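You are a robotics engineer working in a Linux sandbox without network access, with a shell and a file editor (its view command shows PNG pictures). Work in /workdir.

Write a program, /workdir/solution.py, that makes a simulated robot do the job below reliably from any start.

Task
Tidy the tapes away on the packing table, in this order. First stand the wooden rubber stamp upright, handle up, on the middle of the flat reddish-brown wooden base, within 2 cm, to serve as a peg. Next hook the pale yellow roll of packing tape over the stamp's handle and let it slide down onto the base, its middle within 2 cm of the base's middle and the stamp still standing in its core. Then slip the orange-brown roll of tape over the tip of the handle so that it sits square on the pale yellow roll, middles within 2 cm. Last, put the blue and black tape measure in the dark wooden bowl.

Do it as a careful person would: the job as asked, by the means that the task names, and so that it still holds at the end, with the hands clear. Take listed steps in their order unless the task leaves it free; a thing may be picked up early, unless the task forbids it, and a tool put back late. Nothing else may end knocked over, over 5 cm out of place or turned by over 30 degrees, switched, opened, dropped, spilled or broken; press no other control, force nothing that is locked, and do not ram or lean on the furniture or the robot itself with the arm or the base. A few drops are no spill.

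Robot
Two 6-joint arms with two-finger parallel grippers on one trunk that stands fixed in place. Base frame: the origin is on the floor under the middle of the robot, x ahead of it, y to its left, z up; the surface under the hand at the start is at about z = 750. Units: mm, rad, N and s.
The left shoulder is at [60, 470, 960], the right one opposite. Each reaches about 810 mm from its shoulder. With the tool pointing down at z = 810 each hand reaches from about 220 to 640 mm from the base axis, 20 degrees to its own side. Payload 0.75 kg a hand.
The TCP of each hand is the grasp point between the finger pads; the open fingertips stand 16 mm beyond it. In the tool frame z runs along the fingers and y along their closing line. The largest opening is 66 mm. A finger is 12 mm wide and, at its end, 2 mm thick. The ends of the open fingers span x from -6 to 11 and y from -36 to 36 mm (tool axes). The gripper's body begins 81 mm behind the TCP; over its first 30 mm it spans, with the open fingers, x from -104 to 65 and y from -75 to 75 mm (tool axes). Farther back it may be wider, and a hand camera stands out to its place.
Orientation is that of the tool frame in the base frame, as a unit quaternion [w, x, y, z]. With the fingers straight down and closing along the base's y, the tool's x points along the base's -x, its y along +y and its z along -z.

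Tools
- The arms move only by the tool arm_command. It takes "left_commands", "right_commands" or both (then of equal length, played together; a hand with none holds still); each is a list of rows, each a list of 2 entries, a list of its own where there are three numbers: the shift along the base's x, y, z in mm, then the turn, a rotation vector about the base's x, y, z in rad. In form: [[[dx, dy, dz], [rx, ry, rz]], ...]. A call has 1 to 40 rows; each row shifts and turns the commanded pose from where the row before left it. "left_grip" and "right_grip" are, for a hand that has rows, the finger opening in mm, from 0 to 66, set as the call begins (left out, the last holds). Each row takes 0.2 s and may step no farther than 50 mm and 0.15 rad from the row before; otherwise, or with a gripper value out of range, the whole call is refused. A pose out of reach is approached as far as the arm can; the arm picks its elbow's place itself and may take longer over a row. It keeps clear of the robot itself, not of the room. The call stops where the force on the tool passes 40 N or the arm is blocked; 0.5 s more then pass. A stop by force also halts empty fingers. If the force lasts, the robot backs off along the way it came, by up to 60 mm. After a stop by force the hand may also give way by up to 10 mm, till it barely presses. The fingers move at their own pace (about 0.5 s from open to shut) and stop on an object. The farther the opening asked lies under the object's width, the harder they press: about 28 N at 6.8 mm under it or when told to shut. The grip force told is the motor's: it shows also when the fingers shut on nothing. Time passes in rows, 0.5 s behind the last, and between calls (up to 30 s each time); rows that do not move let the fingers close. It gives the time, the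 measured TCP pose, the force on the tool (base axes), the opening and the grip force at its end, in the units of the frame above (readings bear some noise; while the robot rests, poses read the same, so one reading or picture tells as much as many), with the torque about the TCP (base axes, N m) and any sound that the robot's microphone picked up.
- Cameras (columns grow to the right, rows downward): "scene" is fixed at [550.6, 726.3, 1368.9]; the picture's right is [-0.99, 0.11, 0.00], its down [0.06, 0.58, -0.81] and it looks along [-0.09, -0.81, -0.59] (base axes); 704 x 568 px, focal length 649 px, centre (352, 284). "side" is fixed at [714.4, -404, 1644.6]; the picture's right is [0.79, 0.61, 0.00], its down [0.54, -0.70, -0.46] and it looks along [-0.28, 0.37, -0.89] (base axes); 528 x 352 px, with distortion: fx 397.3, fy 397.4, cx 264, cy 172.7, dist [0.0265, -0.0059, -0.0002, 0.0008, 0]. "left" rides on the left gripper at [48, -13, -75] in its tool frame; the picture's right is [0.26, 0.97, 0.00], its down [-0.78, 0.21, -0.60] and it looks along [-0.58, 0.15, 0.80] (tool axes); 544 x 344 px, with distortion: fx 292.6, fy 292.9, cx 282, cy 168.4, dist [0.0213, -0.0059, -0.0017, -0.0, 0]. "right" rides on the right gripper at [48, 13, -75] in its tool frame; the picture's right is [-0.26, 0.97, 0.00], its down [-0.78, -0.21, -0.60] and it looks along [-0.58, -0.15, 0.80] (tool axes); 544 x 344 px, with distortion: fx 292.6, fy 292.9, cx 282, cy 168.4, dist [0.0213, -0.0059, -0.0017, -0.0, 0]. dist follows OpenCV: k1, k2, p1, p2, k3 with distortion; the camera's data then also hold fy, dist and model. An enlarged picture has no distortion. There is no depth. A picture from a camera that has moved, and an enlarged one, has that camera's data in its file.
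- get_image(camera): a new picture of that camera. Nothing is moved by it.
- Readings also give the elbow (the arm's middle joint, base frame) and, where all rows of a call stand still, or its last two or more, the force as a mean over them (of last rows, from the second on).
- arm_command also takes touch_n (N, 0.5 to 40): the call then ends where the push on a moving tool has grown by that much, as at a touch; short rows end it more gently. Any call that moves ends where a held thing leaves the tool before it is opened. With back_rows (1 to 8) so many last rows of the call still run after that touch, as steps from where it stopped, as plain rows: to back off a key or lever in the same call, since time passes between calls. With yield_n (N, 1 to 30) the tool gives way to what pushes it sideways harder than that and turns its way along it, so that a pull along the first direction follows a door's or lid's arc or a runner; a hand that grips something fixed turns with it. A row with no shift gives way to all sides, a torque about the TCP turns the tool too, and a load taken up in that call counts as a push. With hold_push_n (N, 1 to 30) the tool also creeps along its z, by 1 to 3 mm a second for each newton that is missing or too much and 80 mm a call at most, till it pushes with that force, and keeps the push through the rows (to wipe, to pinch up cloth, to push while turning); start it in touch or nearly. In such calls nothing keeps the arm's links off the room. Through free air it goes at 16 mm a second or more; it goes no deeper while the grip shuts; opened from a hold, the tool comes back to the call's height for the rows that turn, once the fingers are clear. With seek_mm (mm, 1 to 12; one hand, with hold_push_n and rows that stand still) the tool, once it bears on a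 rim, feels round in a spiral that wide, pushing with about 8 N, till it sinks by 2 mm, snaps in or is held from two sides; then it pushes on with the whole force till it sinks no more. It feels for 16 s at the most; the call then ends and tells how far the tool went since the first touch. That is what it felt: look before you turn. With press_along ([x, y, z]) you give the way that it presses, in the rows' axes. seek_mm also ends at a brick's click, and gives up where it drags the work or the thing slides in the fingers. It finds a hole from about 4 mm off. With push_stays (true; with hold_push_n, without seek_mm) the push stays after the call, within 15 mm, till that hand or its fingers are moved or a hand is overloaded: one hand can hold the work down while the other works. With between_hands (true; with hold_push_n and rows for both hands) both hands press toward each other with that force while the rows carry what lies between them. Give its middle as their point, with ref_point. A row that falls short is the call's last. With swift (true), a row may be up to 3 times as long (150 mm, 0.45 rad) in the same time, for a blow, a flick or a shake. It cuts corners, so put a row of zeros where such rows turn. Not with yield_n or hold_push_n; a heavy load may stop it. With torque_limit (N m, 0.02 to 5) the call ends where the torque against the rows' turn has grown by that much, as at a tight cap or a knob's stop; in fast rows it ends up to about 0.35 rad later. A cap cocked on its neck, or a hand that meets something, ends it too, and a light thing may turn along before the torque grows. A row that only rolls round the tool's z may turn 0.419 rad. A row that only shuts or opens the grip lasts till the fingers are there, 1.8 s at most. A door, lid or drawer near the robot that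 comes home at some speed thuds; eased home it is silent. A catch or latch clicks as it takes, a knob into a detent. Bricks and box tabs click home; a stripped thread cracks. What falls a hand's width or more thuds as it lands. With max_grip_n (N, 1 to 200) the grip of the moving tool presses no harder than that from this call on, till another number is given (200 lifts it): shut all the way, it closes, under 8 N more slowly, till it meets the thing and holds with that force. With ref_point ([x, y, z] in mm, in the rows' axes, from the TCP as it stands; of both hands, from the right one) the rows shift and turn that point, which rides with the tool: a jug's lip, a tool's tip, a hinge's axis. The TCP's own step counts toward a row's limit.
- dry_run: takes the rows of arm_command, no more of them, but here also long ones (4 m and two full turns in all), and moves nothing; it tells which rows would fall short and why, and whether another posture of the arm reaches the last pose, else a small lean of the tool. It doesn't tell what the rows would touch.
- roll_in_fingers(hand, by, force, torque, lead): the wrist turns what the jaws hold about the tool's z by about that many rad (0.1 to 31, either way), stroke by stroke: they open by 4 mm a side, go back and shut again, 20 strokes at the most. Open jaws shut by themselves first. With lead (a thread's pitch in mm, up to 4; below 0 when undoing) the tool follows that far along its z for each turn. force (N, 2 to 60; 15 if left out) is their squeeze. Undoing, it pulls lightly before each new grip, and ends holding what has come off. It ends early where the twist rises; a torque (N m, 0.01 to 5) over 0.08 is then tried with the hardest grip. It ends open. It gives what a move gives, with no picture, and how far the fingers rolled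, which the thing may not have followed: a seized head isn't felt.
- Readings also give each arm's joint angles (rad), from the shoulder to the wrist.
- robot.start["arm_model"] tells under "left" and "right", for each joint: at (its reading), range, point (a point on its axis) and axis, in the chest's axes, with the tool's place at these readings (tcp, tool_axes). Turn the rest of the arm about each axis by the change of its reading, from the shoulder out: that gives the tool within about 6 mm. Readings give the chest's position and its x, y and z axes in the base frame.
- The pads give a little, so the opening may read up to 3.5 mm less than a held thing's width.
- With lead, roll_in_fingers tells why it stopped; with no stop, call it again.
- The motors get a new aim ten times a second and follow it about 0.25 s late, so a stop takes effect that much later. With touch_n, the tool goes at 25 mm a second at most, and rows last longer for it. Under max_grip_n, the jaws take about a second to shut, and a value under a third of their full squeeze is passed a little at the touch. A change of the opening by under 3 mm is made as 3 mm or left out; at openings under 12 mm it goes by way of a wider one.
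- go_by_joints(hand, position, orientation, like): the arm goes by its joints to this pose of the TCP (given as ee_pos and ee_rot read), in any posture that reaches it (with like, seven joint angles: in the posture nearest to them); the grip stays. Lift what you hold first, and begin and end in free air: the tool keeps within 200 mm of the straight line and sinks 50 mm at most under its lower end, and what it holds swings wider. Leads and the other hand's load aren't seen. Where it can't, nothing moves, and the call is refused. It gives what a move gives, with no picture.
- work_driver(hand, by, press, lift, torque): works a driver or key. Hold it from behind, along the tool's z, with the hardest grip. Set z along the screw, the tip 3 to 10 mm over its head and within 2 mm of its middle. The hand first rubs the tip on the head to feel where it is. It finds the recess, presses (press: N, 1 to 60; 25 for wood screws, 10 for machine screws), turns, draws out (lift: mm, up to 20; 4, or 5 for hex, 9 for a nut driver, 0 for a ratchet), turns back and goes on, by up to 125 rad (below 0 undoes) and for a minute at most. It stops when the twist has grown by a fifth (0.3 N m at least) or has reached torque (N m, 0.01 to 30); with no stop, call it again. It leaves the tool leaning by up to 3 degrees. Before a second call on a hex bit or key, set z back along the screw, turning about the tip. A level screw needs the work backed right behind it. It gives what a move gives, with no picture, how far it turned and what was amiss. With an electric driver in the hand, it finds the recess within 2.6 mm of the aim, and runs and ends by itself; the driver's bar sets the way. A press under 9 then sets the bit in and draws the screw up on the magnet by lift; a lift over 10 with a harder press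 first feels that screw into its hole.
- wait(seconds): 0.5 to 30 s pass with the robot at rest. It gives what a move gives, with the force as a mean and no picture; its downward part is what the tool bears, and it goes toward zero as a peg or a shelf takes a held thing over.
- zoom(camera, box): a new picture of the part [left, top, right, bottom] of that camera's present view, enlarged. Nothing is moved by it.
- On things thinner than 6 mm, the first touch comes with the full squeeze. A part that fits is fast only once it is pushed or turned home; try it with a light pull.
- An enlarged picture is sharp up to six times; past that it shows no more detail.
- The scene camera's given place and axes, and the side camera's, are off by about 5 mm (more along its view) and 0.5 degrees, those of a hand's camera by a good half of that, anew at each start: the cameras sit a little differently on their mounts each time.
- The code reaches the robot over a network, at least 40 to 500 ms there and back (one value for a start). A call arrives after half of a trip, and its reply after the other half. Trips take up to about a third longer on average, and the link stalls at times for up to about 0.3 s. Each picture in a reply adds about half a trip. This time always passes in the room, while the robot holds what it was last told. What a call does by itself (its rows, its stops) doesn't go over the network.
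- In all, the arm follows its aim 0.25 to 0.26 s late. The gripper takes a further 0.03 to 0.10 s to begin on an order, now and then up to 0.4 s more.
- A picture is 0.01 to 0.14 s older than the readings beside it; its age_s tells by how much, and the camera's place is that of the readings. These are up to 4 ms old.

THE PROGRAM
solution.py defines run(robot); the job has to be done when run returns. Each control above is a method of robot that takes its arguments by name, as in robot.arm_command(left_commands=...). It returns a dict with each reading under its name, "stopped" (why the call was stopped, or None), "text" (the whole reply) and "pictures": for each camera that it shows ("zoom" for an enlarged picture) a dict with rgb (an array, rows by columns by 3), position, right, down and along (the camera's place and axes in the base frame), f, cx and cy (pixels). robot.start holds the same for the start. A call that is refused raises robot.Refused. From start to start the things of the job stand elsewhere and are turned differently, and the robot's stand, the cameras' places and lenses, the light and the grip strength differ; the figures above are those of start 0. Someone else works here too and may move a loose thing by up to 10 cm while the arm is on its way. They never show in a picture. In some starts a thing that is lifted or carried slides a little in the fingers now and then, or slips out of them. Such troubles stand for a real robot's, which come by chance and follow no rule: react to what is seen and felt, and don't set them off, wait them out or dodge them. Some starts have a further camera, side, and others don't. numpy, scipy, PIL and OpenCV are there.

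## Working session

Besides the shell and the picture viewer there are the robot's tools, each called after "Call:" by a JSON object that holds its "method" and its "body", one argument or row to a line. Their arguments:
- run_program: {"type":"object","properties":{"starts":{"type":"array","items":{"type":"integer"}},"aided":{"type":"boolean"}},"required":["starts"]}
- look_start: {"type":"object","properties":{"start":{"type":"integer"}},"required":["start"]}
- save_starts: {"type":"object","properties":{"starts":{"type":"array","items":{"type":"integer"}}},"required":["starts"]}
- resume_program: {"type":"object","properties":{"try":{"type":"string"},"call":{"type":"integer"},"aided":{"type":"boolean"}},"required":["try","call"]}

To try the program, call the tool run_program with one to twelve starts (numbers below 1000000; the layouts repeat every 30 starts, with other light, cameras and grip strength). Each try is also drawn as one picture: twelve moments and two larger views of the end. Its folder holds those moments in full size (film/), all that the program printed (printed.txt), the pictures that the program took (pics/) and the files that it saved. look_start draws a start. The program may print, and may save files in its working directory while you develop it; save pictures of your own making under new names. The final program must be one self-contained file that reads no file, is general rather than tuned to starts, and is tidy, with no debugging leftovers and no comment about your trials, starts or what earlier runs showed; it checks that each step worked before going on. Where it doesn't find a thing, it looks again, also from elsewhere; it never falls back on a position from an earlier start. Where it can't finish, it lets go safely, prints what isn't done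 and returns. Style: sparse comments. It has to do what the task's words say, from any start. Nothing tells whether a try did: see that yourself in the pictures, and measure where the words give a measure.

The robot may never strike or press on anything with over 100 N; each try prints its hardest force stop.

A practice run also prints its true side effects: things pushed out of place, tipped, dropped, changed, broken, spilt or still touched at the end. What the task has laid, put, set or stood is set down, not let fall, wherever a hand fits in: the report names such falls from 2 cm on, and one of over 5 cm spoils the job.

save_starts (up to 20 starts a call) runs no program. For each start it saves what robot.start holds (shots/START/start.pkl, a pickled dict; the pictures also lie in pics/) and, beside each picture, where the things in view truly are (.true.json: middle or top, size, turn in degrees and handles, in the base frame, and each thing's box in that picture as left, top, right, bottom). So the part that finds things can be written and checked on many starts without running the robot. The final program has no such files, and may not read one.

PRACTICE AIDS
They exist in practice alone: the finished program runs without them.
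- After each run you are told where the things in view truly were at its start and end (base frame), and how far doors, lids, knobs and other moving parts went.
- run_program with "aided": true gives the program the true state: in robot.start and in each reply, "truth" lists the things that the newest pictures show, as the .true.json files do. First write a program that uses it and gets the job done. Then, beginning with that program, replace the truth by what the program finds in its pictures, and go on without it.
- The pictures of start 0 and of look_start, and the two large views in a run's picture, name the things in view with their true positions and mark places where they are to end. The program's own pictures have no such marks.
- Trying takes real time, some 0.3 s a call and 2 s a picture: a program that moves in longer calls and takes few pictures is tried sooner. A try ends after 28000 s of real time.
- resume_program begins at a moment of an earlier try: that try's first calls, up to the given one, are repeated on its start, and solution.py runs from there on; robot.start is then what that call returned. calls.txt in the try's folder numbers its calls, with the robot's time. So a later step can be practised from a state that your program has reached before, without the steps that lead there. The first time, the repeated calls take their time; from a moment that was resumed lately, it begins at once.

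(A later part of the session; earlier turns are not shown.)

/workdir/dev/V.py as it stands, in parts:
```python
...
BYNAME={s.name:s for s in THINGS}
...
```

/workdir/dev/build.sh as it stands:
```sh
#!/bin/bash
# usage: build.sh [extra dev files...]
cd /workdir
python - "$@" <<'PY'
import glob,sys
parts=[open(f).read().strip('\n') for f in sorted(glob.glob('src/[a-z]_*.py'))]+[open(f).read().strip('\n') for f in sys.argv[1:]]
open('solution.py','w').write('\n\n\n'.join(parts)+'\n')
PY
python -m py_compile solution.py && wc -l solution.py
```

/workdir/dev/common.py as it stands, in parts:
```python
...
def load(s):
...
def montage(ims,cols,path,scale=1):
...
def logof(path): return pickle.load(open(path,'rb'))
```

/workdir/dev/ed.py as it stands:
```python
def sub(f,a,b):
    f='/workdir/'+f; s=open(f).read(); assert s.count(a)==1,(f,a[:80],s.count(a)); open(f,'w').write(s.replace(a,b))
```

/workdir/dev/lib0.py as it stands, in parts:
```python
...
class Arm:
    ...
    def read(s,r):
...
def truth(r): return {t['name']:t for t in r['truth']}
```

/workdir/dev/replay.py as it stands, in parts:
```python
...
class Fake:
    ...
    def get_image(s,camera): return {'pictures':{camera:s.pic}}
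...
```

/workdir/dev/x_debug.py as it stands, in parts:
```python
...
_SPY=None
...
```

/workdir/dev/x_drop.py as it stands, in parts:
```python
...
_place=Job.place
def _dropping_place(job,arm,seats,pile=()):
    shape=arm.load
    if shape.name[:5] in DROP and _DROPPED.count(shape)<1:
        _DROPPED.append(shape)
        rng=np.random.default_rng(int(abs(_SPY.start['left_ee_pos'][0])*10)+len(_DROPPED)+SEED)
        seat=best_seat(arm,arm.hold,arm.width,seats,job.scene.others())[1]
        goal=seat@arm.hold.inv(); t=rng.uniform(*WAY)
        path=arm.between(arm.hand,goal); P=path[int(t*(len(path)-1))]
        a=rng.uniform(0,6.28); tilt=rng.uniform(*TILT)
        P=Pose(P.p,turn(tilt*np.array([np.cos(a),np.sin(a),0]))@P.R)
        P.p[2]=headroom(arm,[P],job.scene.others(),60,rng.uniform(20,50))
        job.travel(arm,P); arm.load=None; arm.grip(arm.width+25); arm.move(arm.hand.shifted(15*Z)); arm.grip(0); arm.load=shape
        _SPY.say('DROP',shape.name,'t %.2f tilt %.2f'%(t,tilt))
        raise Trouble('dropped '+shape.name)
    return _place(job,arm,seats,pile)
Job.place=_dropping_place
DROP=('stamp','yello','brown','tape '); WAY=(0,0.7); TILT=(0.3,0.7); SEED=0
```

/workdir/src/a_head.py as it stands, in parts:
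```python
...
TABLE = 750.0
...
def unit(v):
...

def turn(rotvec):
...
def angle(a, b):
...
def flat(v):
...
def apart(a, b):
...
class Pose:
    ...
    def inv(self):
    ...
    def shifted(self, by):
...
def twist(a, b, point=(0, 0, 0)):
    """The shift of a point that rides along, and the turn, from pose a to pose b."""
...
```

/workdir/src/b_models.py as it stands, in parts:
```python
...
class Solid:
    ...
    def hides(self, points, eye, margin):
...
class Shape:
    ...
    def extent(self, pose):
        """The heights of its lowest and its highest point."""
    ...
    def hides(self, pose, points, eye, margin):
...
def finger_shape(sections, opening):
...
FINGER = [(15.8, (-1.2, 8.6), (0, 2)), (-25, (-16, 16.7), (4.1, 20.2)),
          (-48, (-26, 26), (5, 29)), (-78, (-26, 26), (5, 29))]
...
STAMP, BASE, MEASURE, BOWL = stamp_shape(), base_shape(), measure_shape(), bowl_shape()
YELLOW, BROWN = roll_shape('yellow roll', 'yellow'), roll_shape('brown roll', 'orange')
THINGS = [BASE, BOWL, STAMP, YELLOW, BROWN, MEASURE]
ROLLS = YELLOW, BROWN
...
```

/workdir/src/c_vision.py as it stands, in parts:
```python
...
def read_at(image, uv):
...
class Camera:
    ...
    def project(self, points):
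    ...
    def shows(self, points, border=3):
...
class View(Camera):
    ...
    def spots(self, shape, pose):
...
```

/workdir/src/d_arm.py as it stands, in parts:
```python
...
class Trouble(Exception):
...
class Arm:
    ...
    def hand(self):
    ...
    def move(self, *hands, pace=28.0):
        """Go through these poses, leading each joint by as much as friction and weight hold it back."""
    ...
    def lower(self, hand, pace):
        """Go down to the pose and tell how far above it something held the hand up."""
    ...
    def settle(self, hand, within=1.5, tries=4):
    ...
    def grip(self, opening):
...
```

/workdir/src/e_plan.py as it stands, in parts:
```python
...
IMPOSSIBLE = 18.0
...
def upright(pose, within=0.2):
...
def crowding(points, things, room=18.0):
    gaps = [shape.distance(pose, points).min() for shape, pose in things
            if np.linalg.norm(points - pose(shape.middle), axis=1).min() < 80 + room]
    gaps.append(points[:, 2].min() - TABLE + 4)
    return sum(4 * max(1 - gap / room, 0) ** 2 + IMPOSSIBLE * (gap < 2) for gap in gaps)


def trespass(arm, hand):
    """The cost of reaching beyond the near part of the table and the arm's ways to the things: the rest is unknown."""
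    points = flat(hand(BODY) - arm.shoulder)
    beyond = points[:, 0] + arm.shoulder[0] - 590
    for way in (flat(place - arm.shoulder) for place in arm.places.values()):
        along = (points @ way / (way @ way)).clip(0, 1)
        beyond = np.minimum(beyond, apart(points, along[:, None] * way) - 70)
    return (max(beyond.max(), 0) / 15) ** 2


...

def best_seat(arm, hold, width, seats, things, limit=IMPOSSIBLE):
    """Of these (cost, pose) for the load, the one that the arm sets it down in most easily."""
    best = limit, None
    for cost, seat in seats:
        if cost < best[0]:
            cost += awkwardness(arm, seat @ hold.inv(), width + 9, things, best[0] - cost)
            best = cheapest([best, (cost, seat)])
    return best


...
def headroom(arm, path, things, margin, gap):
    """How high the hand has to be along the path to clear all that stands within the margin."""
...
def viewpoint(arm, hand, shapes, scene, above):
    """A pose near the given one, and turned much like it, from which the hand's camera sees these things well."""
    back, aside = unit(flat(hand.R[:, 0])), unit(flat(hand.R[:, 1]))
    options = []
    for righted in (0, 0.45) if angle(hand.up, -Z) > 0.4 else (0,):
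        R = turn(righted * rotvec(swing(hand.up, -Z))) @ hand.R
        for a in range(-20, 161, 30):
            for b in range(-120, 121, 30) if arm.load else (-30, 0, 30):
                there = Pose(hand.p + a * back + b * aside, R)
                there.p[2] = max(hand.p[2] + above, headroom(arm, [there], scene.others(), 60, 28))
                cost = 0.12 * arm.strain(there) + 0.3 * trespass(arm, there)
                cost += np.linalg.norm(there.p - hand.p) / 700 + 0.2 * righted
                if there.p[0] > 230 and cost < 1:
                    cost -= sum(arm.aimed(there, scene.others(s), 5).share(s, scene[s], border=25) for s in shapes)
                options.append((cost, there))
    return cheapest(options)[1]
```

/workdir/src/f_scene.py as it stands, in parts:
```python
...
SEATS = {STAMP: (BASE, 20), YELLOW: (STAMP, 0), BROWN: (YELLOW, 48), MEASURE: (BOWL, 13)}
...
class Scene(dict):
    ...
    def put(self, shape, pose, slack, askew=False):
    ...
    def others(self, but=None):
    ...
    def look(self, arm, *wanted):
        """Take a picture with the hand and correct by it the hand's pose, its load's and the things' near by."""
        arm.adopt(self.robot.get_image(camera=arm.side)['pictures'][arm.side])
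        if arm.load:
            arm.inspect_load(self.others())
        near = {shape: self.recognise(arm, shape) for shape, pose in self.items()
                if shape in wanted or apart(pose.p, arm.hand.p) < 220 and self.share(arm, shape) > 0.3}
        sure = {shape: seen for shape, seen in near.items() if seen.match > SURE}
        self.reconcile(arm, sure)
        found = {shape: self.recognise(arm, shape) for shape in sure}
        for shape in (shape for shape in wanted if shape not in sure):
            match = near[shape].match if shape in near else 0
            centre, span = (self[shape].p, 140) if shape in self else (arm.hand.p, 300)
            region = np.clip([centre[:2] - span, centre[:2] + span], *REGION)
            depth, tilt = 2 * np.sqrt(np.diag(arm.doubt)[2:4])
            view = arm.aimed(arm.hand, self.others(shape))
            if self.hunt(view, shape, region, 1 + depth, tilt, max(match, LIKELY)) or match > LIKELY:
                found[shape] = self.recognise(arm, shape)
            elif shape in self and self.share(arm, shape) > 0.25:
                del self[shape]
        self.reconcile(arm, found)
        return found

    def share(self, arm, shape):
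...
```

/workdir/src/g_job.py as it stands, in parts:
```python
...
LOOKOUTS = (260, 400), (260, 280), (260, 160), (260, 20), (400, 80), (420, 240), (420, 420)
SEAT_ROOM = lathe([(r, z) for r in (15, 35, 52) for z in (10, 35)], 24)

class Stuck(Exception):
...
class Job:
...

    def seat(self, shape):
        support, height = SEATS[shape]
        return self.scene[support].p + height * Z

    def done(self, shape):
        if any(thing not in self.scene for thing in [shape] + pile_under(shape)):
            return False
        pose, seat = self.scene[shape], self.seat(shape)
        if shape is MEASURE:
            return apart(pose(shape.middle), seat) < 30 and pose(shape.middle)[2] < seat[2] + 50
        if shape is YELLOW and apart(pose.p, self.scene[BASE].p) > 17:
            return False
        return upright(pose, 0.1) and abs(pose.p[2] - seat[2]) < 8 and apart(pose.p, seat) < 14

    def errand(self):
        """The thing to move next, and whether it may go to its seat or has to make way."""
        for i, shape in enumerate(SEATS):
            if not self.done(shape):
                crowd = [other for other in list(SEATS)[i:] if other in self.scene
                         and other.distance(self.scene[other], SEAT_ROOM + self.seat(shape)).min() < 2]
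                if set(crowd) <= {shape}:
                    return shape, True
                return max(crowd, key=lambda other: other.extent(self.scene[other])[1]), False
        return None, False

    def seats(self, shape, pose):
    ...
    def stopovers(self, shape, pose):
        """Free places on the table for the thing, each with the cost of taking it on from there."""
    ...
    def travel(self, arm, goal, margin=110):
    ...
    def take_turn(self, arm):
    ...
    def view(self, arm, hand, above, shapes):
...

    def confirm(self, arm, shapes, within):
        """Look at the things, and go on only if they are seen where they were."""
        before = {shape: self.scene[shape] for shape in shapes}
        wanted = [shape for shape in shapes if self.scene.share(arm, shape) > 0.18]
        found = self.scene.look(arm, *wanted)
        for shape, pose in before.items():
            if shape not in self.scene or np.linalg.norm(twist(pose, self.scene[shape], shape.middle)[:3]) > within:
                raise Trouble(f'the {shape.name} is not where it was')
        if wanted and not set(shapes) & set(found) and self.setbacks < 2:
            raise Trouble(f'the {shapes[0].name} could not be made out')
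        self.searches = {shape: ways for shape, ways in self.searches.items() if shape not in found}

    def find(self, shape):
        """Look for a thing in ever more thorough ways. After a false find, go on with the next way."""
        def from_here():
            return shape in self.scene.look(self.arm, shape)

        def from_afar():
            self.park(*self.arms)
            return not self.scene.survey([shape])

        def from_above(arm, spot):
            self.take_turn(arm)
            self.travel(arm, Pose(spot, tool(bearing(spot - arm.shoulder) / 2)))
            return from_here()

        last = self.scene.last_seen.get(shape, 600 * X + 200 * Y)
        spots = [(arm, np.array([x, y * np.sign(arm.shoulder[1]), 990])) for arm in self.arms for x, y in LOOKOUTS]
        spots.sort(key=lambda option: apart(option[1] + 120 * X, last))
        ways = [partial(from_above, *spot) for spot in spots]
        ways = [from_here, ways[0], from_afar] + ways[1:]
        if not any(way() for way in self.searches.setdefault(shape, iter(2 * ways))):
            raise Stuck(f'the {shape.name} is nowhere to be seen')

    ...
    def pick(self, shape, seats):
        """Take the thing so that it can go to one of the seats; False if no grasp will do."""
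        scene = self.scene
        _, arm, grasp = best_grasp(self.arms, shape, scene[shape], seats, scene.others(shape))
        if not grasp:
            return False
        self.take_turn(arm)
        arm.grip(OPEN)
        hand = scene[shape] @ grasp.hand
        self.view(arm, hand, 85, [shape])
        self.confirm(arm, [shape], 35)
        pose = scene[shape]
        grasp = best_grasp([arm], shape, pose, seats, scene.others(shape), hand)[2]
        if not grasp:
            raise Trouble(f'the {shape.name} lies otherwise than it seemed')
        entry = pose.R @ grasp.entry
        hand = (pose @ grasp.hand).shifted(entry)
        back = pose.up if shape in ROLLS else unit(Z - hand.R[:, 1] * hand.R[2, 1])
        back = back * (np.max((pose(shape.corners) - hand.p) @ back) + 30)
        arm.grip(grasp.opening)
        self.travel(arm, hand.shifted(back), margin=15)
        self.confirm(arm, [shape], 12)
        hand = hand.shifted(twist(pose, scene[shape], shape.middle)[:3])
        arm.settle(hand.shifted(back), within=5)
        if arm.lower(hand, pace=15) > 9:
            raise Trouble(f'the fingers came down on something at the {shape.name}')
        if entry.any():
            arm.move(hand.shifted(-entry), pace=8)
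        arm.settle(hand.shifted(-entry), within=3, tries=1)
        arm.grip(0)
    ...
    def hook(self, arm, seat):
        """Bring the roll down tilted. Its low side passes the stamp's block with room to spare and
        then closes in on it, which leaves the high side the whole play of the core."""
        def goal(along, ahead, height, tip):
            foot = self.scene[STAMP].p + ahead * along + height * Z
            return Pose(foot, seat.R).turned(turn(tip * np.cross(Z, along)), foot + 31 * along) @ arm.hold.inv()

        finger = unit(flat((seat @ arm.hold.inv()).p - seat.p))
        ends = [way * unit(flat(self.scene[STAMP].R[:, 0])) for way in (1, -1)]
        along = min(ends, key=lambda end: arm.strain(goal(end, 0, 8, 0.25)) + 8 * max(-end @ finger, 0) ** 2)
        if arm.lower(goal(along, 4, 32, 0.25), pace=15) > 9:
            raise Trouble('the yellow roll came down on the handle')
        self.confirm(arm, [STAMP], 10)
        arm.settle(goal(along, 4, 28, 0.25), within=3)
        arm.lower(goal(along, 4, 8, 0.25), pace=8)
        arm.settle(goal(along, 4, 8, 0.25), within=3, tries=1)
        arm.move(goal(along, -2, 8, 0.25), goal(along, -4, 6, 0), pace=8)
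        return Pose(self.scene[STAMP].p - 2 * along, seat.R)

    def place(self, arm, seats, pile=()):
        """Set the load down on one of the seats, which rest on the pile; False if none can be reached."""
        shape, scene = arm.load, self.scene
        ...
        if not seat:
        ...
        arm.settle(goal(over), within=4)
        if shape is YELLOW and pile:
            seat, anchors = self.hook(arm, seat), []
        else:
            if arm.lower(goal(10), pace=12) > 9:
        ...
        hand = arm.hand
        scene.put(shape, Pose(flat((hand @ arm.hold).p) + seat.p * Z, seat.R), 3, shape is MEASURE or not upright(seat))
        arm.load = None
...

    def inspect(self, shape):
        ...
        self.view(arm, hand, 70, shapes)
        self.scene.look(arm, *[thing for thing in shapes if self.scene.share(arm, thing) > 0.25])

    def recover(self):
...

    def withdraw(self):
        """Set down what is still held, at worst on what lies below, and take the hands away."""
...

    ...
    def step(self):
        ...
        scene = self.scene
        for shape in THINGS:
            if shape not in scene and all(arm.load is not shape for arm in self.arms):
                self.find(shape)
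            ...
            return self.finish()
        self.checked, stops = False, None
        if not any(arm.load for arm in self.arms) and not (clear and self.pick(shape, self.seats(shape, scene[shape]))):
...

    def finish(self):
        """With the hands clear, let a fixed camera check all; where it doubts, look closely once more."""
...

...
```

```bash
cd /workdir/dev; python - <<'E'
from ed import sub
p='src/e_plan.py'
sub(p,"4 * max(1 - gap / room, 0) ** 2 + IMPOSSIBLE * (gap < 2) for","4 * max(1 - gap / room, 0) ** 2 + 4 * max(3 - gap, 0) for")
sub(p,"    return (max(beyond.max(), 0) / 15) ** 2\n","    return 10 - 10 / (1 + (max(beyond.max(), 0) / 42) ** 2)\n")
sub(p,"def best_seat(arm, hold, width, seats, things, limit=IMPOSSIBLE):","def best_seat(arm, hold, width, seats, things, limit=1.5 * IMPOSSIBLE):")
sub(p,"for righted in (0, 0.45) if angle(hand.up, -Z) > 0.4 else (0,):","for righted in (0, 0.45, 0.9) if angle(hand.up, -Z) > 0.4 else (0,):")
f='src/f_scene.py'
sub(f,"""            elif shape in self and self.share(arm, shape) > 0.25:
                del self[shape]
""","")
g='src/g_job.py'
s=open('/workdir/'+g).read(); a=s.index("    def confirm(self"); b=s.index("    def find(self")
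sub(g,s[a:b],'''    def check(self, arm, *shapes):
        """Look at the things; forget those that should be in plain view and are not."""
        shares = {shape: self.scene.share(arm, shape) for shape in shapes}
        found = self.scene.look(arm, *(shape for shape in shapes if shares[shape] > 0.18))
        for shape in shapes:
            if shape in found:
                self.searches.pop(shape, None)
            elif shares[shape] > 0.28:
                del self.scene[shape]

    def confirm(self, arm, shape, within):
        """Go on only if the thing is still where it was."""
        before = self.scene[shape]
        self.check(arm, shape)
        if np.linalg.norm(twist(before, self.scene[shape], shape.middle)[:3]) > within:
            raise Trouble(f'the {shape.name} is not where it was')

''')
sub(g,"""        last = self.scene.last_seen.get(shape, 600 * X + 200 * Y)
""","""        def underneath():
            for roll in BROWN, YELLOW:
                if shape is STAMP and roll in self.scene and apart(self.scene[roll].p, last) < 80 and not self.carrier():
                    self.carry(roll, to_seat=False)
            return from_above(*spots[0])

        last = self.scene.last_seen.get(shape, 600 * X + 200 * Y)
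""")
sub(g,"ways = [from_here, ways[0], from_afar] + ways[1:]","ways = [from_here, ways[0], from_afar, ways[1], underneath] + ways[2:]")
sub(g,"self.confirm(arm, [shape], 35)","self.confirm(arm, shape, 35)")
sub(g,"self.confirm(arm, [shape], 12)","self.confirm(arm, shape, 12)")
sub(g,"        self.confirm(arm, [STAMP], 10)\n","""        before = self.scene[STAMP]
        self.scene.look(arm, STAMP)
        if apart(before.p, self.scene[STAMP].p) > 10 or not upright(self.scene[STAMP]):
            raise Trouble('the stamp has been pushed aside')
""")
s=open('/workdir/'+g).read(); a=s.index("    def place(self"); b=s.index("        if shape is YELLOW and pile:")
sub(g,s[a:b],'''    def place(self, arm, seats, support=None):
        """Set the load down on one of the seats, which go with the support; False if none can be reached."""
        shape, scene = arm.load, self.scene
        seat = best_seat(arm, arm.hold, arm.width, seats, scene.others())[1]
        if not seat:
            return False
        # The arm gives a little outward as it sets a thing down.
        seat = seat.shifted(2.5 * unit(flat(arm.shoulder - seat.p)) * (shape is not YELLOW))
        anchor = support and scene[support]

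        def goal(height):
            moved = scene[support].p - anchor.p if support else 0
            return seat.shifted(moved + height * Z) @ arm.hold.inv()

        if support:
            self.view(arm, goal(0), 40, [support])
            self.confirm(arm, support, 30)
        over = headroom(arm, [goal(0)], scene.others(), 15, 18) - goal(0).p[2]
        self.travel(arm, goal(over), margin=15 if support else 110)
        if support:
            self.confirm(arm, support, 12)
        else:
            scene.look(arm)
        arm.settle(goal(over), within=4)
''')
sub(g,"""        if shape is YELLOW and pile:
            seat, anchors = self.hook(arm, seat), []
""","""        if support is STAMP:
            seat, anchor = self.hook(arm, seat), scene[STAMP]
""")
sub(g,"seat.R), 3, shape is MEASURE","seat.R), 6, shape is MEASURE")
sub(g,"""        self.scene.look(arm, *[thing for thing in shapes if self.scene.share(arm, thing) > 0.25])
""","""        self.check(arm, *shapes[:2])
""")
sub(g,"""    def withdraw(self):""",'''    def carry(self, shape, to_seat):
        """Take the thing to its seat, or else to a free place from which it can go on later."""
        scene, stops = self.scene, None
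        if not self.carrier():
            pose = scene[shape]
            if not (to_seat and (shape not in ROLLS or upright(pose, 0.4)) and self.pick(shape, self.seats(shape, pose))):
                stops = self.stopovers(shape, pose)
                if not self.pick(shape, stops):
                    del scene[shape]
                    raise Trouble(f'the {shape.name} cannot be grasped as it seems to lie')
        arm = self.carrier()
        self.take_turn(arm)
        held = arm.hand @ arm.hold
        # With a roll held far aslant, the camera would look past its seat.
        to_seat &= arm.load is shape and self.setbacks < 4 and (shape not in ROLLS or angle(arm.hold.up, -Z) < 0.85)
        if not (to_seat and self.place(arm, self.seats(shape, held), SEATS[shape][0])
                or self.place(arm, stops or self.stopovers(arm.load, held))):
            raise Stuck(f'there is no place for the {arm.load.name}')

    def withdraw(self):''')
s=open('/workdir/'+g).read(); a=s.index("        self.checked, stops = False, None"); b=s.index("    def finish(self")
sub(g,s[a:b],"""        self.checked = False
        self.carry(shape, clear)
        return False

""")
sub(g,"""        scene = self.scene
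        for shape in THINGS:
            if shape not in scene and all(""","""        for shape in THINGS:
            if shape not in self.scene and all(""")
sub(g,"""        return self.scene[support].p + height * Z
""","""        return self.scene.last_seen[support] + height * Z
""")
sub(g,"""    def seat(self, shape):""","""    def carrier(self):
        return next((arm for arm in self.arms if arm.load), None)

    def seat(self, shape):""")
sub(g,"key=lambda other: other.extent(self.scene[other])[1]), False","key=lambda other: other.extent(self.scene[other])[0] + 8 * (other in ROLLS)), False")
sub(g,"for z in (10, 35)], 24)","for z in (10, 35, 70)], 24)")
sub('dev/x_drop.py',"def _dropping_place(job,arm,seats,pile=()):","def _dropping_place(job,arm,seats,pile=None):")
sub('dev/x_drop.py',"if shape.name[:5] in DROP and","if pile and shape.name[:5] in DROP and")
sub('dev/x_drop.py',"TILT=(0.3,0.7); SEED=0","TILT=(0.3,0.7); SEED=1")
E
cd ..; sed -n '/def errand/,/def seats/p' src/g_job.py; dev/build.sh dev/x_debug.py dev/x_drop.py
```

```text
    def errand(self):
        """The thing to move next, and whether it may go to its seat or has to make way."""
        for i, shape in enumerate(SEATS):
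            if not self.done(shape):
                crowd = [other for other in list(SEATS)[i:] if other in self.scene
                         and other.distance(self.scene[other], SEAT_ROOM + self.seat(shape)).min() < 2]
                if set(crowd) <= {shape}:
                    return shape, True
                return max(crowd, key=lambda other: other.extent(self.scene[other])[0] + 8 * (other in ROLLS)), False
        return None, False

    def seats(self, shape, pose):
1507 solution.py
```

```bash
cd /workdir/dev; python - <<'E'
from ed import sub
g='src/g_job.py'
sub(g,"""        if shape is YELLOW and apart(pose.p, self.scene[BASE].p) > 17:
            return False
        return upright(pose, 0.1) and abs(pose.p[2] - seat[2]) < 8 and apart(pose.p, seat) < 14
""","""        centred = apart(pose.p, seat) < (11 if shape is STAMP else 14)
        if shape is STAMP and YELLOW in self.scene and apart(self.scene[YELLOW].p, pose.p) < 14:
            centred = max(apart(self.scene[YELLOW].p, seat), apart(pose.p, seat)) < 17
        return centred and upright(pose, 0.1) and abs(pose.p[2] - seat[2]) < 8
""")
E
cd ..; dev/build.sh dev/x_debug.py dev/x_drop.py; cat > dev/sum.sh <<'E'
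#!/bin/bash
# sum.sh run start : condensed story
grep -v ' mv ' /workdir/runs/$1_start$2/log.txt | awk -v a=${3:-0} -v b=${4:-9999} '$1+0>=a && $1+0<=b' | sed -e 's/  */ /g' -e 's/\[ /[/g' | awk '/TRUE/{t=$0; next} /DROP|TROUB|PICK|PLACE|STOP|hunt|FIND|world|WITHD|Trace|cpu/{ if(t!="" && /DROP|TROUB|world|PLACE/){print t; t=""}; print}' | cut -c1-150
E
chmod +x dev/sum.sh
```

```text
1508 solution.py
```

Call:
{"method": "run_program", "body": {
  "starts": [5,7,9,14],
  "aided": true
}}

```text
start 5: the program ran to its end; ended at 750 s after 286 calls; force stops 0; side effects: packing tape tipped; picture: runs/018_start5/film.png
truly, at the start (base frame, mm): rubber stamp middle [425.0, -349.0, 789.0], turned 90.0 degrees; sanded display base middle [473.0, -58.0, 760.0], turned -81.0 degrees; packing tape roll middle [369.0, -189.0, 774.0], turned -101.0 degrees; brown parcel tape roll middle [421.0, 81.0, 774.0], turned -5.0 degrees; tape measure middle [340.0, 365.0, 783.0], turned -71.0 degrees; wood bowl top [520.0, 305.0, 757.0], turned -15.0 degrees; dark wooden bowl middle [520.0, 305.0, 778.0], turned -15.0 degrees; dark red pen middle [627.0, 13.0, 757.0], turned 78.0 degrees
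truly, at the end (base frame, mm): rubber stamp middle [475.0, -55.0, 809.0], turned 136.0 degrees; sanded display base middle [473.0, -58.0, 760.0], turned -82.0 degrees; packing tape roll middle [476.0, -56.0, 794.0], turned 139.0 degrees; brown parcel tape roll middle [482.0, -52.0, 842.0], turned 7.0 degrees; tape measure middle [519.0, 304.0, 801.0], turned -128.0 degrees; wood bowl top [518.0, 304.0, 757.0], turned -16.0 degrees; dark wooden bowl middle [518.0, 304.0, 778.0], turned -16.0 degrees
Trying again: dropped stamp.
Trying again: dropped yellow roll.
Trying again: the right arm stopped in row 5 (right hand): the held thing left the tool; the commanded pose is now the measured one.
Trying again: the fingers did not close on the yellow roll.
Trying again: the yellow roll has been lost from sight.
Trying again: the right arm stopped in row 6 (right hand): the held thing left the tool; the commanded pose is now the measured one.
Trying again: dropped brown roll.
Trying again: the left arm stopped in row 5 (left hand): the held thing left the tool; the commanded pose is now the measured one.
All done.

start 7: the program ran to its end; ended at 498 s after 219 calls; force stops 0; side effects: spare tape tipped; tape measure was dropped, not set down; tape measure was let fall 6 cm into its place; picture: runs/018_start7/film.png
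truly, at the start (base frame, mm): rubber stamp middle [453.0, -176.0, 789.0], turned 90.0 degrees; sanded display base middle [473.0, 24.0, 760.0], turned -179.0 degrees; packing tape roll middle [361.0, -232.0, 774.0], turned 102.0 degrees; brown parcel tape roll middle [335.0, 65.0, 774.0], turned -39.0 degrees; tape measure middle [343.0, 232.0, 783.0], turned 33.0 degrees; wood bowl top [591.0, 185.0, 757.0], turned -93.0 degrees; dark wooden bowl middle [591.0, 185.0, 778.0], turned -93.0 degrees; dark red pen middle [627.0, 13.0, 757.0], turned 78.0 degrees
truly, at the end (base frame, mm): rubber stamp middle [472.0, 25.0, 809.0], turned -44.0 degrees; sanded display base middle [473.0, 24.0, 760.0], turned -179.0 degrees; packing tape roll middle [472.0, 25.0, 794.0], turned 21.0 degrees; brown parcel tape roll middle [469.0, 25.0, 842.0], turned -21.0 degrees; tape measure middle [349.0, 232.0, 766.0], turned 151.0 degrees; wood bowl top [591.0, 185.0, 757.0], turned -93.0 degrees
Trying again: dropped stamp.
Trying again: dropped yellow roll.
Trying again: the yellow roll is not where it was.
Trying again: dropped brown roll.
Trying again: dropped tape measure.
Giving up: there is no place for the tape measure.
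Not done: put the tape measure in the bowl.

start 9: the program ran to its end; ended at 373 s after 207 calls; force stops 0; side effects: spare tape tipped; picture: runs/018_start9/film.png
truly, at the start (base frame, mm): rubber stamp middle [457.0, -352.0, 789.0], turned 90.0 degrees; sanded display base middle [422.0, -95.0, 760.0], turned 63.0 degrees; packing tape roll middle [355.0, -289.0, 774.0], turned 125.0 degrees; brown parcel tape roll middle [314.0, 42.0, 774.0], turned 180.0 degrees; tape measure middle [303.0, 215.0, 783.0], turned -40.0 degrees; wood bowl top [482.0, 297.0, 757.0], turned -10.0 degrees; dark red pen middle [577.0, 13.0, 757.0], turned 78.0 degrees; dark wooden bowl middle [482.0, 297.0, 778.0], turned -10.0 degrees; carving wrapped in paper middle [624.0, -414.0, 766.0], turned 174.0 degrees
truly, at the end (base frame, mm): rubber stamp middle [426.0, -93.0, 809.0], turned 60.0 degrees; sanded display base middle [422.0, -95.0, 760.0], turned 63.0 degrees; packing tape roll middle [431.0, -94.0, 794.0], turned 52.0 degrees; brown parcel tape roll middle [430.0, -95.0, 842.0], turned -98.0 degrees; tape measure middle [482.0, 297.0, 801.0], turned -50.0 degrees; wood bowl top [482.0, 297.0, 757.0], turned -10.0 degrees; dark wooden bowl middle [482.0, 297.0, 778.0], turned -10.0 degrees
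Trying again: dropped stamp.
Trying again: dropped yellow roll.
Trying again: dropped brown roll.
Trying again: dropped tape measure.
All done.

start 14: the program ran to its end; ended at 511 s after 251 calls; force stops 0; side effects: none; picture: runs/018_start14/film.png
truly, at the start (base frame, mm): rubber stamp middle [413.0, -346.0, 789.0], turned 90.0 degrees; sanded display base middle [389.0, -95.0, 760.0], turned 0.0 degrees; packing tape roll middle [395.0, -227.0, 774.0], turned 88.0 degrees; brown parcel tape roll middle [334.0, 125.0, 774.0], turned 136.0 degrees; tape measure middle [414.0, 287.0, 783.0], turned 119.0 degrees; wood bowl top [599.0, 309.0, 757.0], turned -15.0 degrees; dark wooden bowl middle [599.0, 309.0, 778.0], turned -15.0 degrees; dark red pen middle [627.0, 13.0, 757.0], turned 78.0 degrees
truly, at the end (base frame, mm): rubber stamp middle [393.0, -89.0, 809.0], turned -59.0 degrees; sanded display base middle [391.0, -94.0, 760.0], turned 1.0 degrees; packing tape roll middle [397.0, -86.0, 794.0], turned 7.0 degrees; brown parcel tape roll middle [394.0, -92.0, 842.0], turned -166.0 degrees; tape measure middle [594.0, 310.0, 800.0], turned 172.0 degrees; wood bowl top [596.0, 309.0, 757.0], turned -16.0 degrees
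Trying again: dropped stamp.
Trying again: the stamp has been lost from sight.
Trying again: the stamp has been lost from sight.
Trying again: dropped yellow roll.
Trying again: dropped brown roll.
Trying again: the left arm stopped in row 11 (left hand): the held thing left the tool; the commanded pose is now the measured one.
All done.
```

```bash
cd /workdir/dev; ./sum.sh 018 5 | grep -E 'TRUE|TROUB|DROP' | cut -c1-100; echo; grep -h -B7 -A1 'TROUBLE.*held thing' ../runs/018_start*/log.txt | grep -E ' mv |TRUE' | sed -e 's/  */ /g' | cut -c1-100; echo;  ./sum.sh 018 7 180; ./sum.sh 018 14 0 60
```

```text
017 TRUE stamp [464, -250, 789] yaw 66 tilt 0 foot 750
019 DROP stamp t 0.34 tilt 0.56
019 TROUBLE dropped stamp
033 TRUE stamp [462, -249, 818] yaw 66 tilt 0 foot 778
043 TRUE stamp [476, -60, 809] yaw 135 tilt 1 foot 770
065 TRUE yello [477, -187, 800] yaw -90 tilt 90 foot 738
067 DROP yellow roll t 0.41 tilt 0.60
067 TROUBLE dropped yellow roll
084 TRUE yello [493, -176, 800] yaw -109 tilt 90 foot 734
084 TROUBLE the right arm stopped in row 5 (right hand): the held thing left the tool; the commanded
101 TRUE yello [482, -165, 818] yaw -112 tilt 94 foot 757
115 TRUE yello [350, -167, 800] yaw -85 tilt 90 foot 739
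129 TRUE yello [333, -175, 800] yaw -112 tilt 90 foot 737
129 TROUBLE the fingers did not close on the yellow roll
139 TROUBLE the yellow roll has been lost from sight
156 TRUE yello [322, -174, 817] yaw -120 tilt 102 foot 746
158 TRUE yello [301, -264, 774] yaw -105 tilt 180 foot 750
158 TROUBLE the right arm stopped in row 6 (right hand): the held thing left the tool; the commanded
171 TRUE yello [302, -265, 801] yaw -104 tilt 180 foot 777
186 TRUE yello [476, -55, 794] yaw 139 tilt 180 foot 770
207 TRUE brown [416, 68, 774] yaw 0 tilt 0 foot 750
209 DROP brown roll t 0.16 tilt 0.61
209 TROUBLE dropped brown roll
226 TRUE brown [414, 68, 802] yaw 2 tilt 1 foot 777
237 TRUE brown [482, -52, 842] yaw 7 tilt 0 foot 818
256 TRUE tape [331, 371, 783] yaw -68 tilt 1 foot 750
256 TROUBLE the left arm stopped in row 5 (left hand): the held thing left the tool; the commanded p
268 TRUE tape [328, 370, 809] yaw -68 tilt 0 foot 775
278 TRUE tape [518, 305, 801] yaw -128 tilt 1 foot 767

215 TRUE tape [414, 288, 811] yaw 119 tilt 1 foot 776
217 mv l 5 [-2 1 71] -> [418. 285.6 895.6] F [ 1 -1 -11] w 31.6 
217 TRUE tape [416, 287, 883] yaw 120 tilt 1 foot 849
218 mv l 17 [108 17 -9] -> [490.2 294.8 900.3] F [-8 3 -3] w 0.0 stopped in row 11 (left hand): the 
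218 TRUE tape [466, 294, 783] yaw 85 tilt 1 foot 750
081 mv r 2 [8 5 1] -> [ 428.1 -147.2 798.2] F [-11 -10 4] w 35.1 
082 mv r 5 [35 -1 1] -> [ 463.3 -145.9 798.6] F [-13 -11 3] w 35.1 
082 TRUE yello [491, -187, 799] yaw -94 tilt 90 foot 736
083 mv r 3 [0 0 0] -> [ 463.5 -146.7 798.9] F [-11 -10 4] w 12.2 
084 mv r 5 [ 4 4 50] -> [ 465.2 -146.1 828.2] F [5 6 1] w 0.0 stopped in row 5 (right hand): the hel
084 TRUE yello [493, -176, 800] yaw -109 tilt 90 foot 734
156 mv r 5 [ 3 1 32] -> [ 332.2 -225.9 826.7] F [ -3 0 -11] w 13.0 
156 TRUE yello [322, -174, 817] yaw -120 tilt 102 foot 746
158 mv r 6 [-2 -1 92] -> [ 333.8 -224.5 920.4] F [3 1 1] w 0.0 stopped in row 6 (right hand): the he
158 TRUE yello [301, -264, 774] yaw -105 tilt 180 foot 750
253 mv l 3 [0 0 0] -> [342.3 359.2 797.6] F [-1 -2 8] w 31.7 
254 mv l 5 [ 7 -4 40] -> [340.7 359.2 823.8] F [ -2 1 -14] w 31.7 
254 TRUE tape [337, 365, 809] yaw -71 tilt 0 foot 775
256 mv l 5 [-1 0 67] -> [343.7 358.7 888.7] F [ 5 -3 2] w 0.0 stopped in row 5 (left hand): the held
256 TRUE tape [331, 371, 783] yaw -68 tilt 1 foot 750

180 TRUE tape [361, 166, 766] yaw 28 tilt 90 foot 750
182 DROP tape measure t 0.04 tilt 0.49
182 TROUBLE dropped tape measure
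183 FIND tape measure
184 hunt tape False
186 hunt tape False
188 hunt tape True tape ~90 [366 164 764]
188 #44 world base [478 22 760] bowl [595 181 778] stamp [476 22 809] yello [476 21 794] brown [473 24 842] tape ~90 [366 164 764] missing []
188 PICK tape measure
188 STOPOVERS tape measure
188 PICK tape measure
200 TRUE tape [365, 166, 786] yaw 34 tilt 92 foot 761
201 PLACE left bowl
201 PLACE left
201 TROUBLE there is no place for the tape measure
201 WITHDRAW
202 STOPOVERS tape measure
202 TRUE tape [366, 166, 830] yaw 34 tilt 92 foot 805
202 PLACE left
211 TRUE tape [348, 232, 766] yaw 151 tilt 90 foot 750
218 world base [478 22 760] bowl [595 181 778] stamp [476 22 809] yello [476 21 794] brown [473 24 842] tape ~94 [354 228 774]
219 cpu 163
000 #0 world base [401 -105 760] bowl [609 299 778] stamp [424 -356 789] yello [406 -237 774] brown [347 114 774] tape [426 276 784] missing []
000 PICK stamp
016 TRUE stamp [408, -233, 799] yaw 175 tilt 38 foot 749
018 DROP stamp t 0.55 tilt 0.61
018 TROUBLE dropped stamp
019 FIND stamp
020 hunt stamp False
022 hunt stamp False
024 hunt stamp True stamp~37 [407 -252 787]
024 #6 world base [401 -105 760] bowl [609 299 778] yello [403 -234 774] brown [347 114 774] tape [426 276 784] stamp~37 [407 -252 787] missing []
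024 PICK stamp
027 hunt stamp False stamp~37 [407 -252 787]
027 TROUBLE the stamp has been lost from sight
027 FIND stamp
030 hunt stamp True stamp [435 -242 789]
030 PICK stamp
033 hunt stamp False stamp [435 -242 789]
033 TROUBLE the stamp has been lost from sight
033 FIND stamp
033 STOPOVERS yellow roll
033 PICK yellow roll
045 TRUE yello [394, -227, 798] yaw 92 tilt 0 foot 774
046 PLACE right
```

```bash
cd /workdir/dev; cat > x_slip.py <<'E'
def _run(robot):
    job=Job(robot); sc=job.scene; bad=set(); out=[]; lifts=0
    for shape in [YELLOW]*3+[STAMP]*3+[YELLOW]*2+[BROWN]*4+[MEASURE]*2:
        if shape in bad or shape not in sc: continue
        pose=sc[shape]
        try:
            if not job.pick(shape,job.seats(shape,pose)): continue
            arm=job.arm; lifts+=1; h=arm.hand; here=Pose(flat((h@arm.hold).p)+TABLE*Z,(h@arm.hold).R)
            arm.move(h.shifted((100 if shape in ROLLS else 60)*Z)); arm.move(arm.hand.shifted(110*unit(flat(sc[BASE].p-h.p))+20*Z))
            job.travel(arm,h,15); arm.lower(h.shifted(-34*Z),pace=10)
            sc.put(shape,here,6); arm.load=None; arm.grip(arm.width+9); arm.move(arm.hand.shifted(55*Z))
        except Trouble as e:
            arm=job.arm; p=arm.hand.p
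            job.recover(); robot.get_image(camera='scene'); t=_SPY.truth[shape.name]
            out.append('%s z%.0f tilt %d moved %.0f%s'%(shape.name[:5],p[2],t['tilt'],apart(np.array(t['centre']),pose.p),'' if 'left the tool' in str(e) else ' ?'))
            c=np.array(t['centre'],float); c[2]=TABLE
            if t['tilt']>8 and t['tilt']<172: bad.add(shape); sc.pop(shape,None)
            else: sc.put(shape,Pose(c,turn(np.radians(t['yaw'])*Z)),8)
    print(lifts,'lifts:','; '.join(out))
E
cd ..; dev/build.sh dev/x_debug.py dev/x_slip.py; cd dev; cat > t20.py <<'E'
from V import *
def unwrap(v,pose,shape,ppm=4):
    th=np.arange(0,2*np.pi,1/38.3/ppm); z=np.arange(47.5,0,-1/ppm)
    P=pose(np.stack(np.broadcast_arrays(38.2*np.cos(-th),38.2*np.sin(-th),z[:,None]),-1).reshape(-1,3))
    ok=v.shows(P)&~shape.hides(pose,P,v.eye,-0.5)
    im=read_at(v.rgb,v.project(P).reshape(len(z),len(th),2))*ok.reshape(len(z),len(th),1)
    return (np.clip(im*1.1,0,1)**.8*255).astype(np.uint8)
ims=[]
for run,st in (('016',9),('016',11)):
  L=logof('/workdir/runs/%s_start%s/log.pkl'%(run,st))
  for sh in ROLLS:
    k=0
    for r in L:
        if r['side'] and sh in [BYNAME[n] for n in r['pre']['wanted']] and sh.name in r['found'] and k<2:
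            v=View(r['pic']); v.pose=Pose(*r['cam']); v.blockers=[(finger_shape(FINGER,r['width']),Pose(*r['hand']),1)]
            ims.append(unwrap(v,Pose(*r['world'][sh.name]),sh)); k+=1
montage(ims,2,'a.png',0.8)
E
python t20.py
```

```text
1508 solution.py
```

View /workdir/dev/a.png

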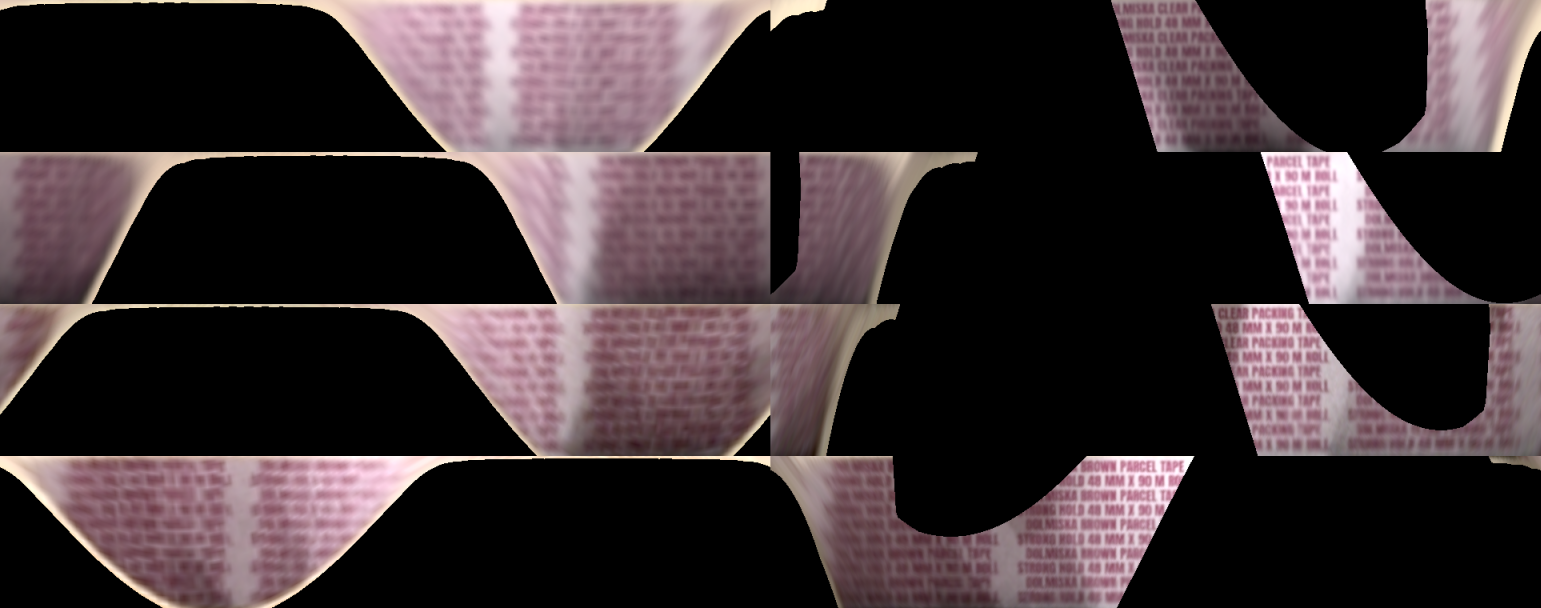

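Call:
{"method": "run_program", "body": {
  "starts": [4,5,10,13,14],
  "aided": true
}}

```text
start 4: the program ran to its end; ended at 571 s after 261 calls; force stops 0; side effects: none; picture: runs/019_start4/film.png
truly, at the start (base frame, mm): rubber stamp middle [364.0, -389.0, 789.0], turned 90.0 degrees; sanded display base middle [429.0, -21.0, 760.0], turned -75.0 degrees; packing tape roll middle [329.0, -177.0, 774.0], turned -89.0 degrees; brown parcel tape roll middle [359.0, 129.0, 774.0], turned -135.0 degrees; tape measure middle [467.0, 369.0, 783.0], turned -172.0 degrees; wood bowl top [555.0, 258.0, 757.0], turned -72.0 degrees; dark red pen middle [577.0, 13.0, 757.0], turned 78.0 degrees; dark wooden bowl middle [555.0, 258.0, 778.0], turned -72.0 degrees; white wrapping sheet middle [697.0, -169.0, 751.0], its own corners [[767.0, -409.0, 751.0], [886.0, -6.0, 751.0], [627.0, 71.0, 752.0], [508.0, -332.0, 750.0]], 100% lying open; white wrapping sheet middle [706.0, -178.0, 751.0], its own corners [[786.0, -414.0, 751.0], [888.0, -7.0, 751.0], [626.0, 58.0, 751.0], [524.0, -349.0, 750.0]], 100% lying open
truly, at the end (base frame, mm): rubber stamp middle [364.0, -390.0, 789.0], turned 90.0 degrees; sanded display base middle [429.0, -21.0, 760.0], turned -75.0 degrees; packing tape roll middle [312.0, -216.0, 774.0], turned -102.0 degrees; brown parcel tape roll middle [369.0, 142.0, 774.0], turned -135.0 degrees; tape measure middle [475.0, 368.0, 783.0], turned -175.0 degrees; wood bowl top [555.0, 258.0, 757.0], turned -72.0 degrees; dark wooden bowl middle [555.0, 258.0, 778.0], turned -72.0 degrees; dark red pen middle [577.0, 13.0, 757.0], turned 78.0 degrees; large sealed carton middle [894.0, 447.0, 885.0], turned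 94.0 degrees; wooden stingray carving middle [893.0, 260.0, 783.0], turned -144.0 degrees; carving wrapped in paper middle [624.0, -414.0, 766.0], turned 174.0 degrees
13 lifts: yello z830 tilt 0 moved 90 ?; yello z920 tilt 0 moved 52

start 5: the program ran to its end; ended at 508 s after 279 calls; force stops 1, the hardest at 40 N; side effects: none; picture: runs/019_start5/film.png
truly, at the start (base frame, mm): rubber stamp middle [425.0, -349.0, 789.0], turned 90.0 degrees; sanded display base middle [473.0, -58.0, 760.0], turned -81.0 degrees; packing tape roll middle [369.0, -189.0, 774.0], turned -101.0 degrees; brown parcel tape roll middle [421.0, 81.0, 774.0], turned -5.0 degrees; tape measure middle [340.0, 365.0, 783.0], turned -71.0 degrees; wood bowl top [520.0, 305.0, 757.0], turned -15.0 degrees; dark wooden bowl middle [520.0, 305.0, 778.0], turned -15.0 degrees; dark red pen middle [627.0, 13.0, 757.0], turned 78.0 degrees
truly, at the end (base frame, mm): rubber stamp middle [429.0, -346.0, 789.0], turned 88.0 degrees; sanded display base middle [473.0, -58.0, 760.0], turned -81.0 degrees; packing tape roll middle [377.0, -192.0, 774.0], turned -103.0 degrees; brown parcel tape roll middle [424.0, 83.0, 774.0], turned 5.0 degrees; tape measure middle [329.0, 367.0, 783.0], turned -72.0 degrees; wood bowl top [520.0, 305.0, 757.0], turned -15.0 degrees; dark wooden bowl middle [520.0, 305.0, 778.0], turned -15.0 degrees
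14 lifts: tape  z806 tilt 1 moved 9 ?

start 10: the program ran to its end; ended at 501 s after 267 calls; force stops 0; side effects: tape measure was dropped, not set down; tape measure was let fall 8 cm into its place; picture: runs/019_start10/film.png
truly, at the start (base frame, mm): rubber stamp middle [484.0, -366.0, 789.0], turned 90.0 degrees; sanded display base middle [411.0, -6.0, 760.0], turned 85.0 degrees; packing tape roll middle [327.0, -130.0, 774.0], turned -169.0 degrees; brown parcel tape roll middle [377.0, 171.0, 774.0], turned -152.0 degrees; tape measure middle [333.0, 340.0, 783.0], turned -108.0 degrees; wood bowl top [558.0, 230.0, 757.0], turned 160.0 degrees; dark wooden bowl middle [558.0, 230.0, 778.0], turned 160.0 degrees; dark red pen middle [577.0, 13.0, 757.0], turned 78.0 degrees
truly, at the end (base frame, mm): rubber stamp middle [483.0, -364.0, 789.0], turned 90.0 degrees; sanded display base middle [411.0, -6.0, 760.0], turned 85.0 degrees; packing tape roll middle [393.0, -126.0, 774.0], turned 178.0 degrees; brown parcel tape roll middle [344.0, 119.0, 774.0], turned -151.0 degrees; tape measure middle [288.0, 356.0, 766.0], turned -119.0 degrees; wood bowl top [558.0, 230.0, 757.0], turned 160.0 degrees; dark wooden bowl middle [558.0, 230.0, 778.0], turned 160.0 degrees; dark red pen middle [577.0, 13.0, 757.0], turned 78.0 degrees
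13 lifts: yello z920 tilt 0 moved 51; brown z825 tilt 0 moved 84 ?; tape  z885 tilt 90 moved 51

start 13: the program ran to its end; ended at 565 s after 278 calls; force stops 0; side effects: none; picture: runs/019_start13/film.png
truly, at the start (base frame, mm): rubber stamp middle [327.0, -337.0, 789.0], turned 90.0 degrees; sanded display base middle [389.0, -8.0, 760.0], turned -84.0 degrees; packing tape roll middle [386.0, -129.0, 774.0], turned 11.0 degrees; brown parcel tape roll middle [326.0, 129.0, 774.0], turned -140.0 degrees; tape measure middle [296.0, 378.0, 783.0], turned -162.0 degrees; wood bowl top [561.0, 415.0, 757.0], turned -26.0 degrees; dark red pen middle [577.0, 63.0, 757.0], turned 78.0 degrees; dark wooden bowl middle [561.0, 415.0, 778.0], turned -26.0 degrees
truly, at the end (base frame, mm): rubber stamp middle [331.0, -336.0, 789.0], turned 90.0 degrees; sanded display base middle [389.0, -8.0, 760.0], turned -84.0 degrees; packing tape roll middle [399.0, -127.0, 774.0], turned 12.0 degrees; brown parcel tape roll middle [330.0, 137.0, 774.0], turned -123.0 degrees; tape measure middle [292.0, 382.0, 783.0], turned -162.0 degrees; wood bowl top [561.0, 415.0, 757.0], turned -26.0 degrees; dark wooden bowl middle [561.0, 415.0, 778.0], turned -26.0 degrees; dark red pen middle [577.0, 63.0, 757.0], turned 78.0 degrees
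14 lifts:

start 14: the program ran to its end; ended at 426 s after 257 calls; force stops 0; side effects: none; picture: runs/019_start14/film.png
truly, at the start (base frame, mm): rubber stamp middle [413.0, -346.0, 789.0], turned 90.0 degrees; sanded display base middle [389.0, -95.0, 760.0], turned 0.0 degrees; packing tape roll middle [395.0, -227.0, 774.0], turned 88.0 degrees; brown parcel tape roll middle [334.0, 125.0, 774.0], turned 136.0 degrees; tape measure middle [414.0, 287.0, 783.0], turned 119.0 degrees; wood bowl top [599.0, 309.0, 757.0], turned -15.0 degrees; dark wooden bowl middle [599.0, 309.0, 778.0], turned -15.0 degrees; dark red pen middle [627.0, 13.0, 757.0], turned 78.0 degrees
truly, at the end (base frame, mm): rubber stamp middle [410.0, -346.0, 789.0], turned 91.0 degrees; sanded display base middle [389.0, -95.0, 760.0], turned 0.0 degrees; packing tape roll middle [394.0, -222.0, 774.0], turned 96.0 degrees; brown parcel tape roll middle [475.0, 131.0, 774.0], turned 135.0 degrees; tape measure middle [410.0, 287.0, 783.0], turned 118.0 degrees; wood bowl top [599.0, 309.0, 757.0], turned -15.0 degrees; dark wooden bowl middle [599.0, 309.0, 778.0], turned -15.0 degrees; dark red pen middle [627.0, 13.0, 757.0], turned 78.0 degrees
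12 lifts: brown z829 tilt 0 moved 92 ?; brown z915 tilt 0 moved 58; brown z810 tilt 0 moved 10 ?
```

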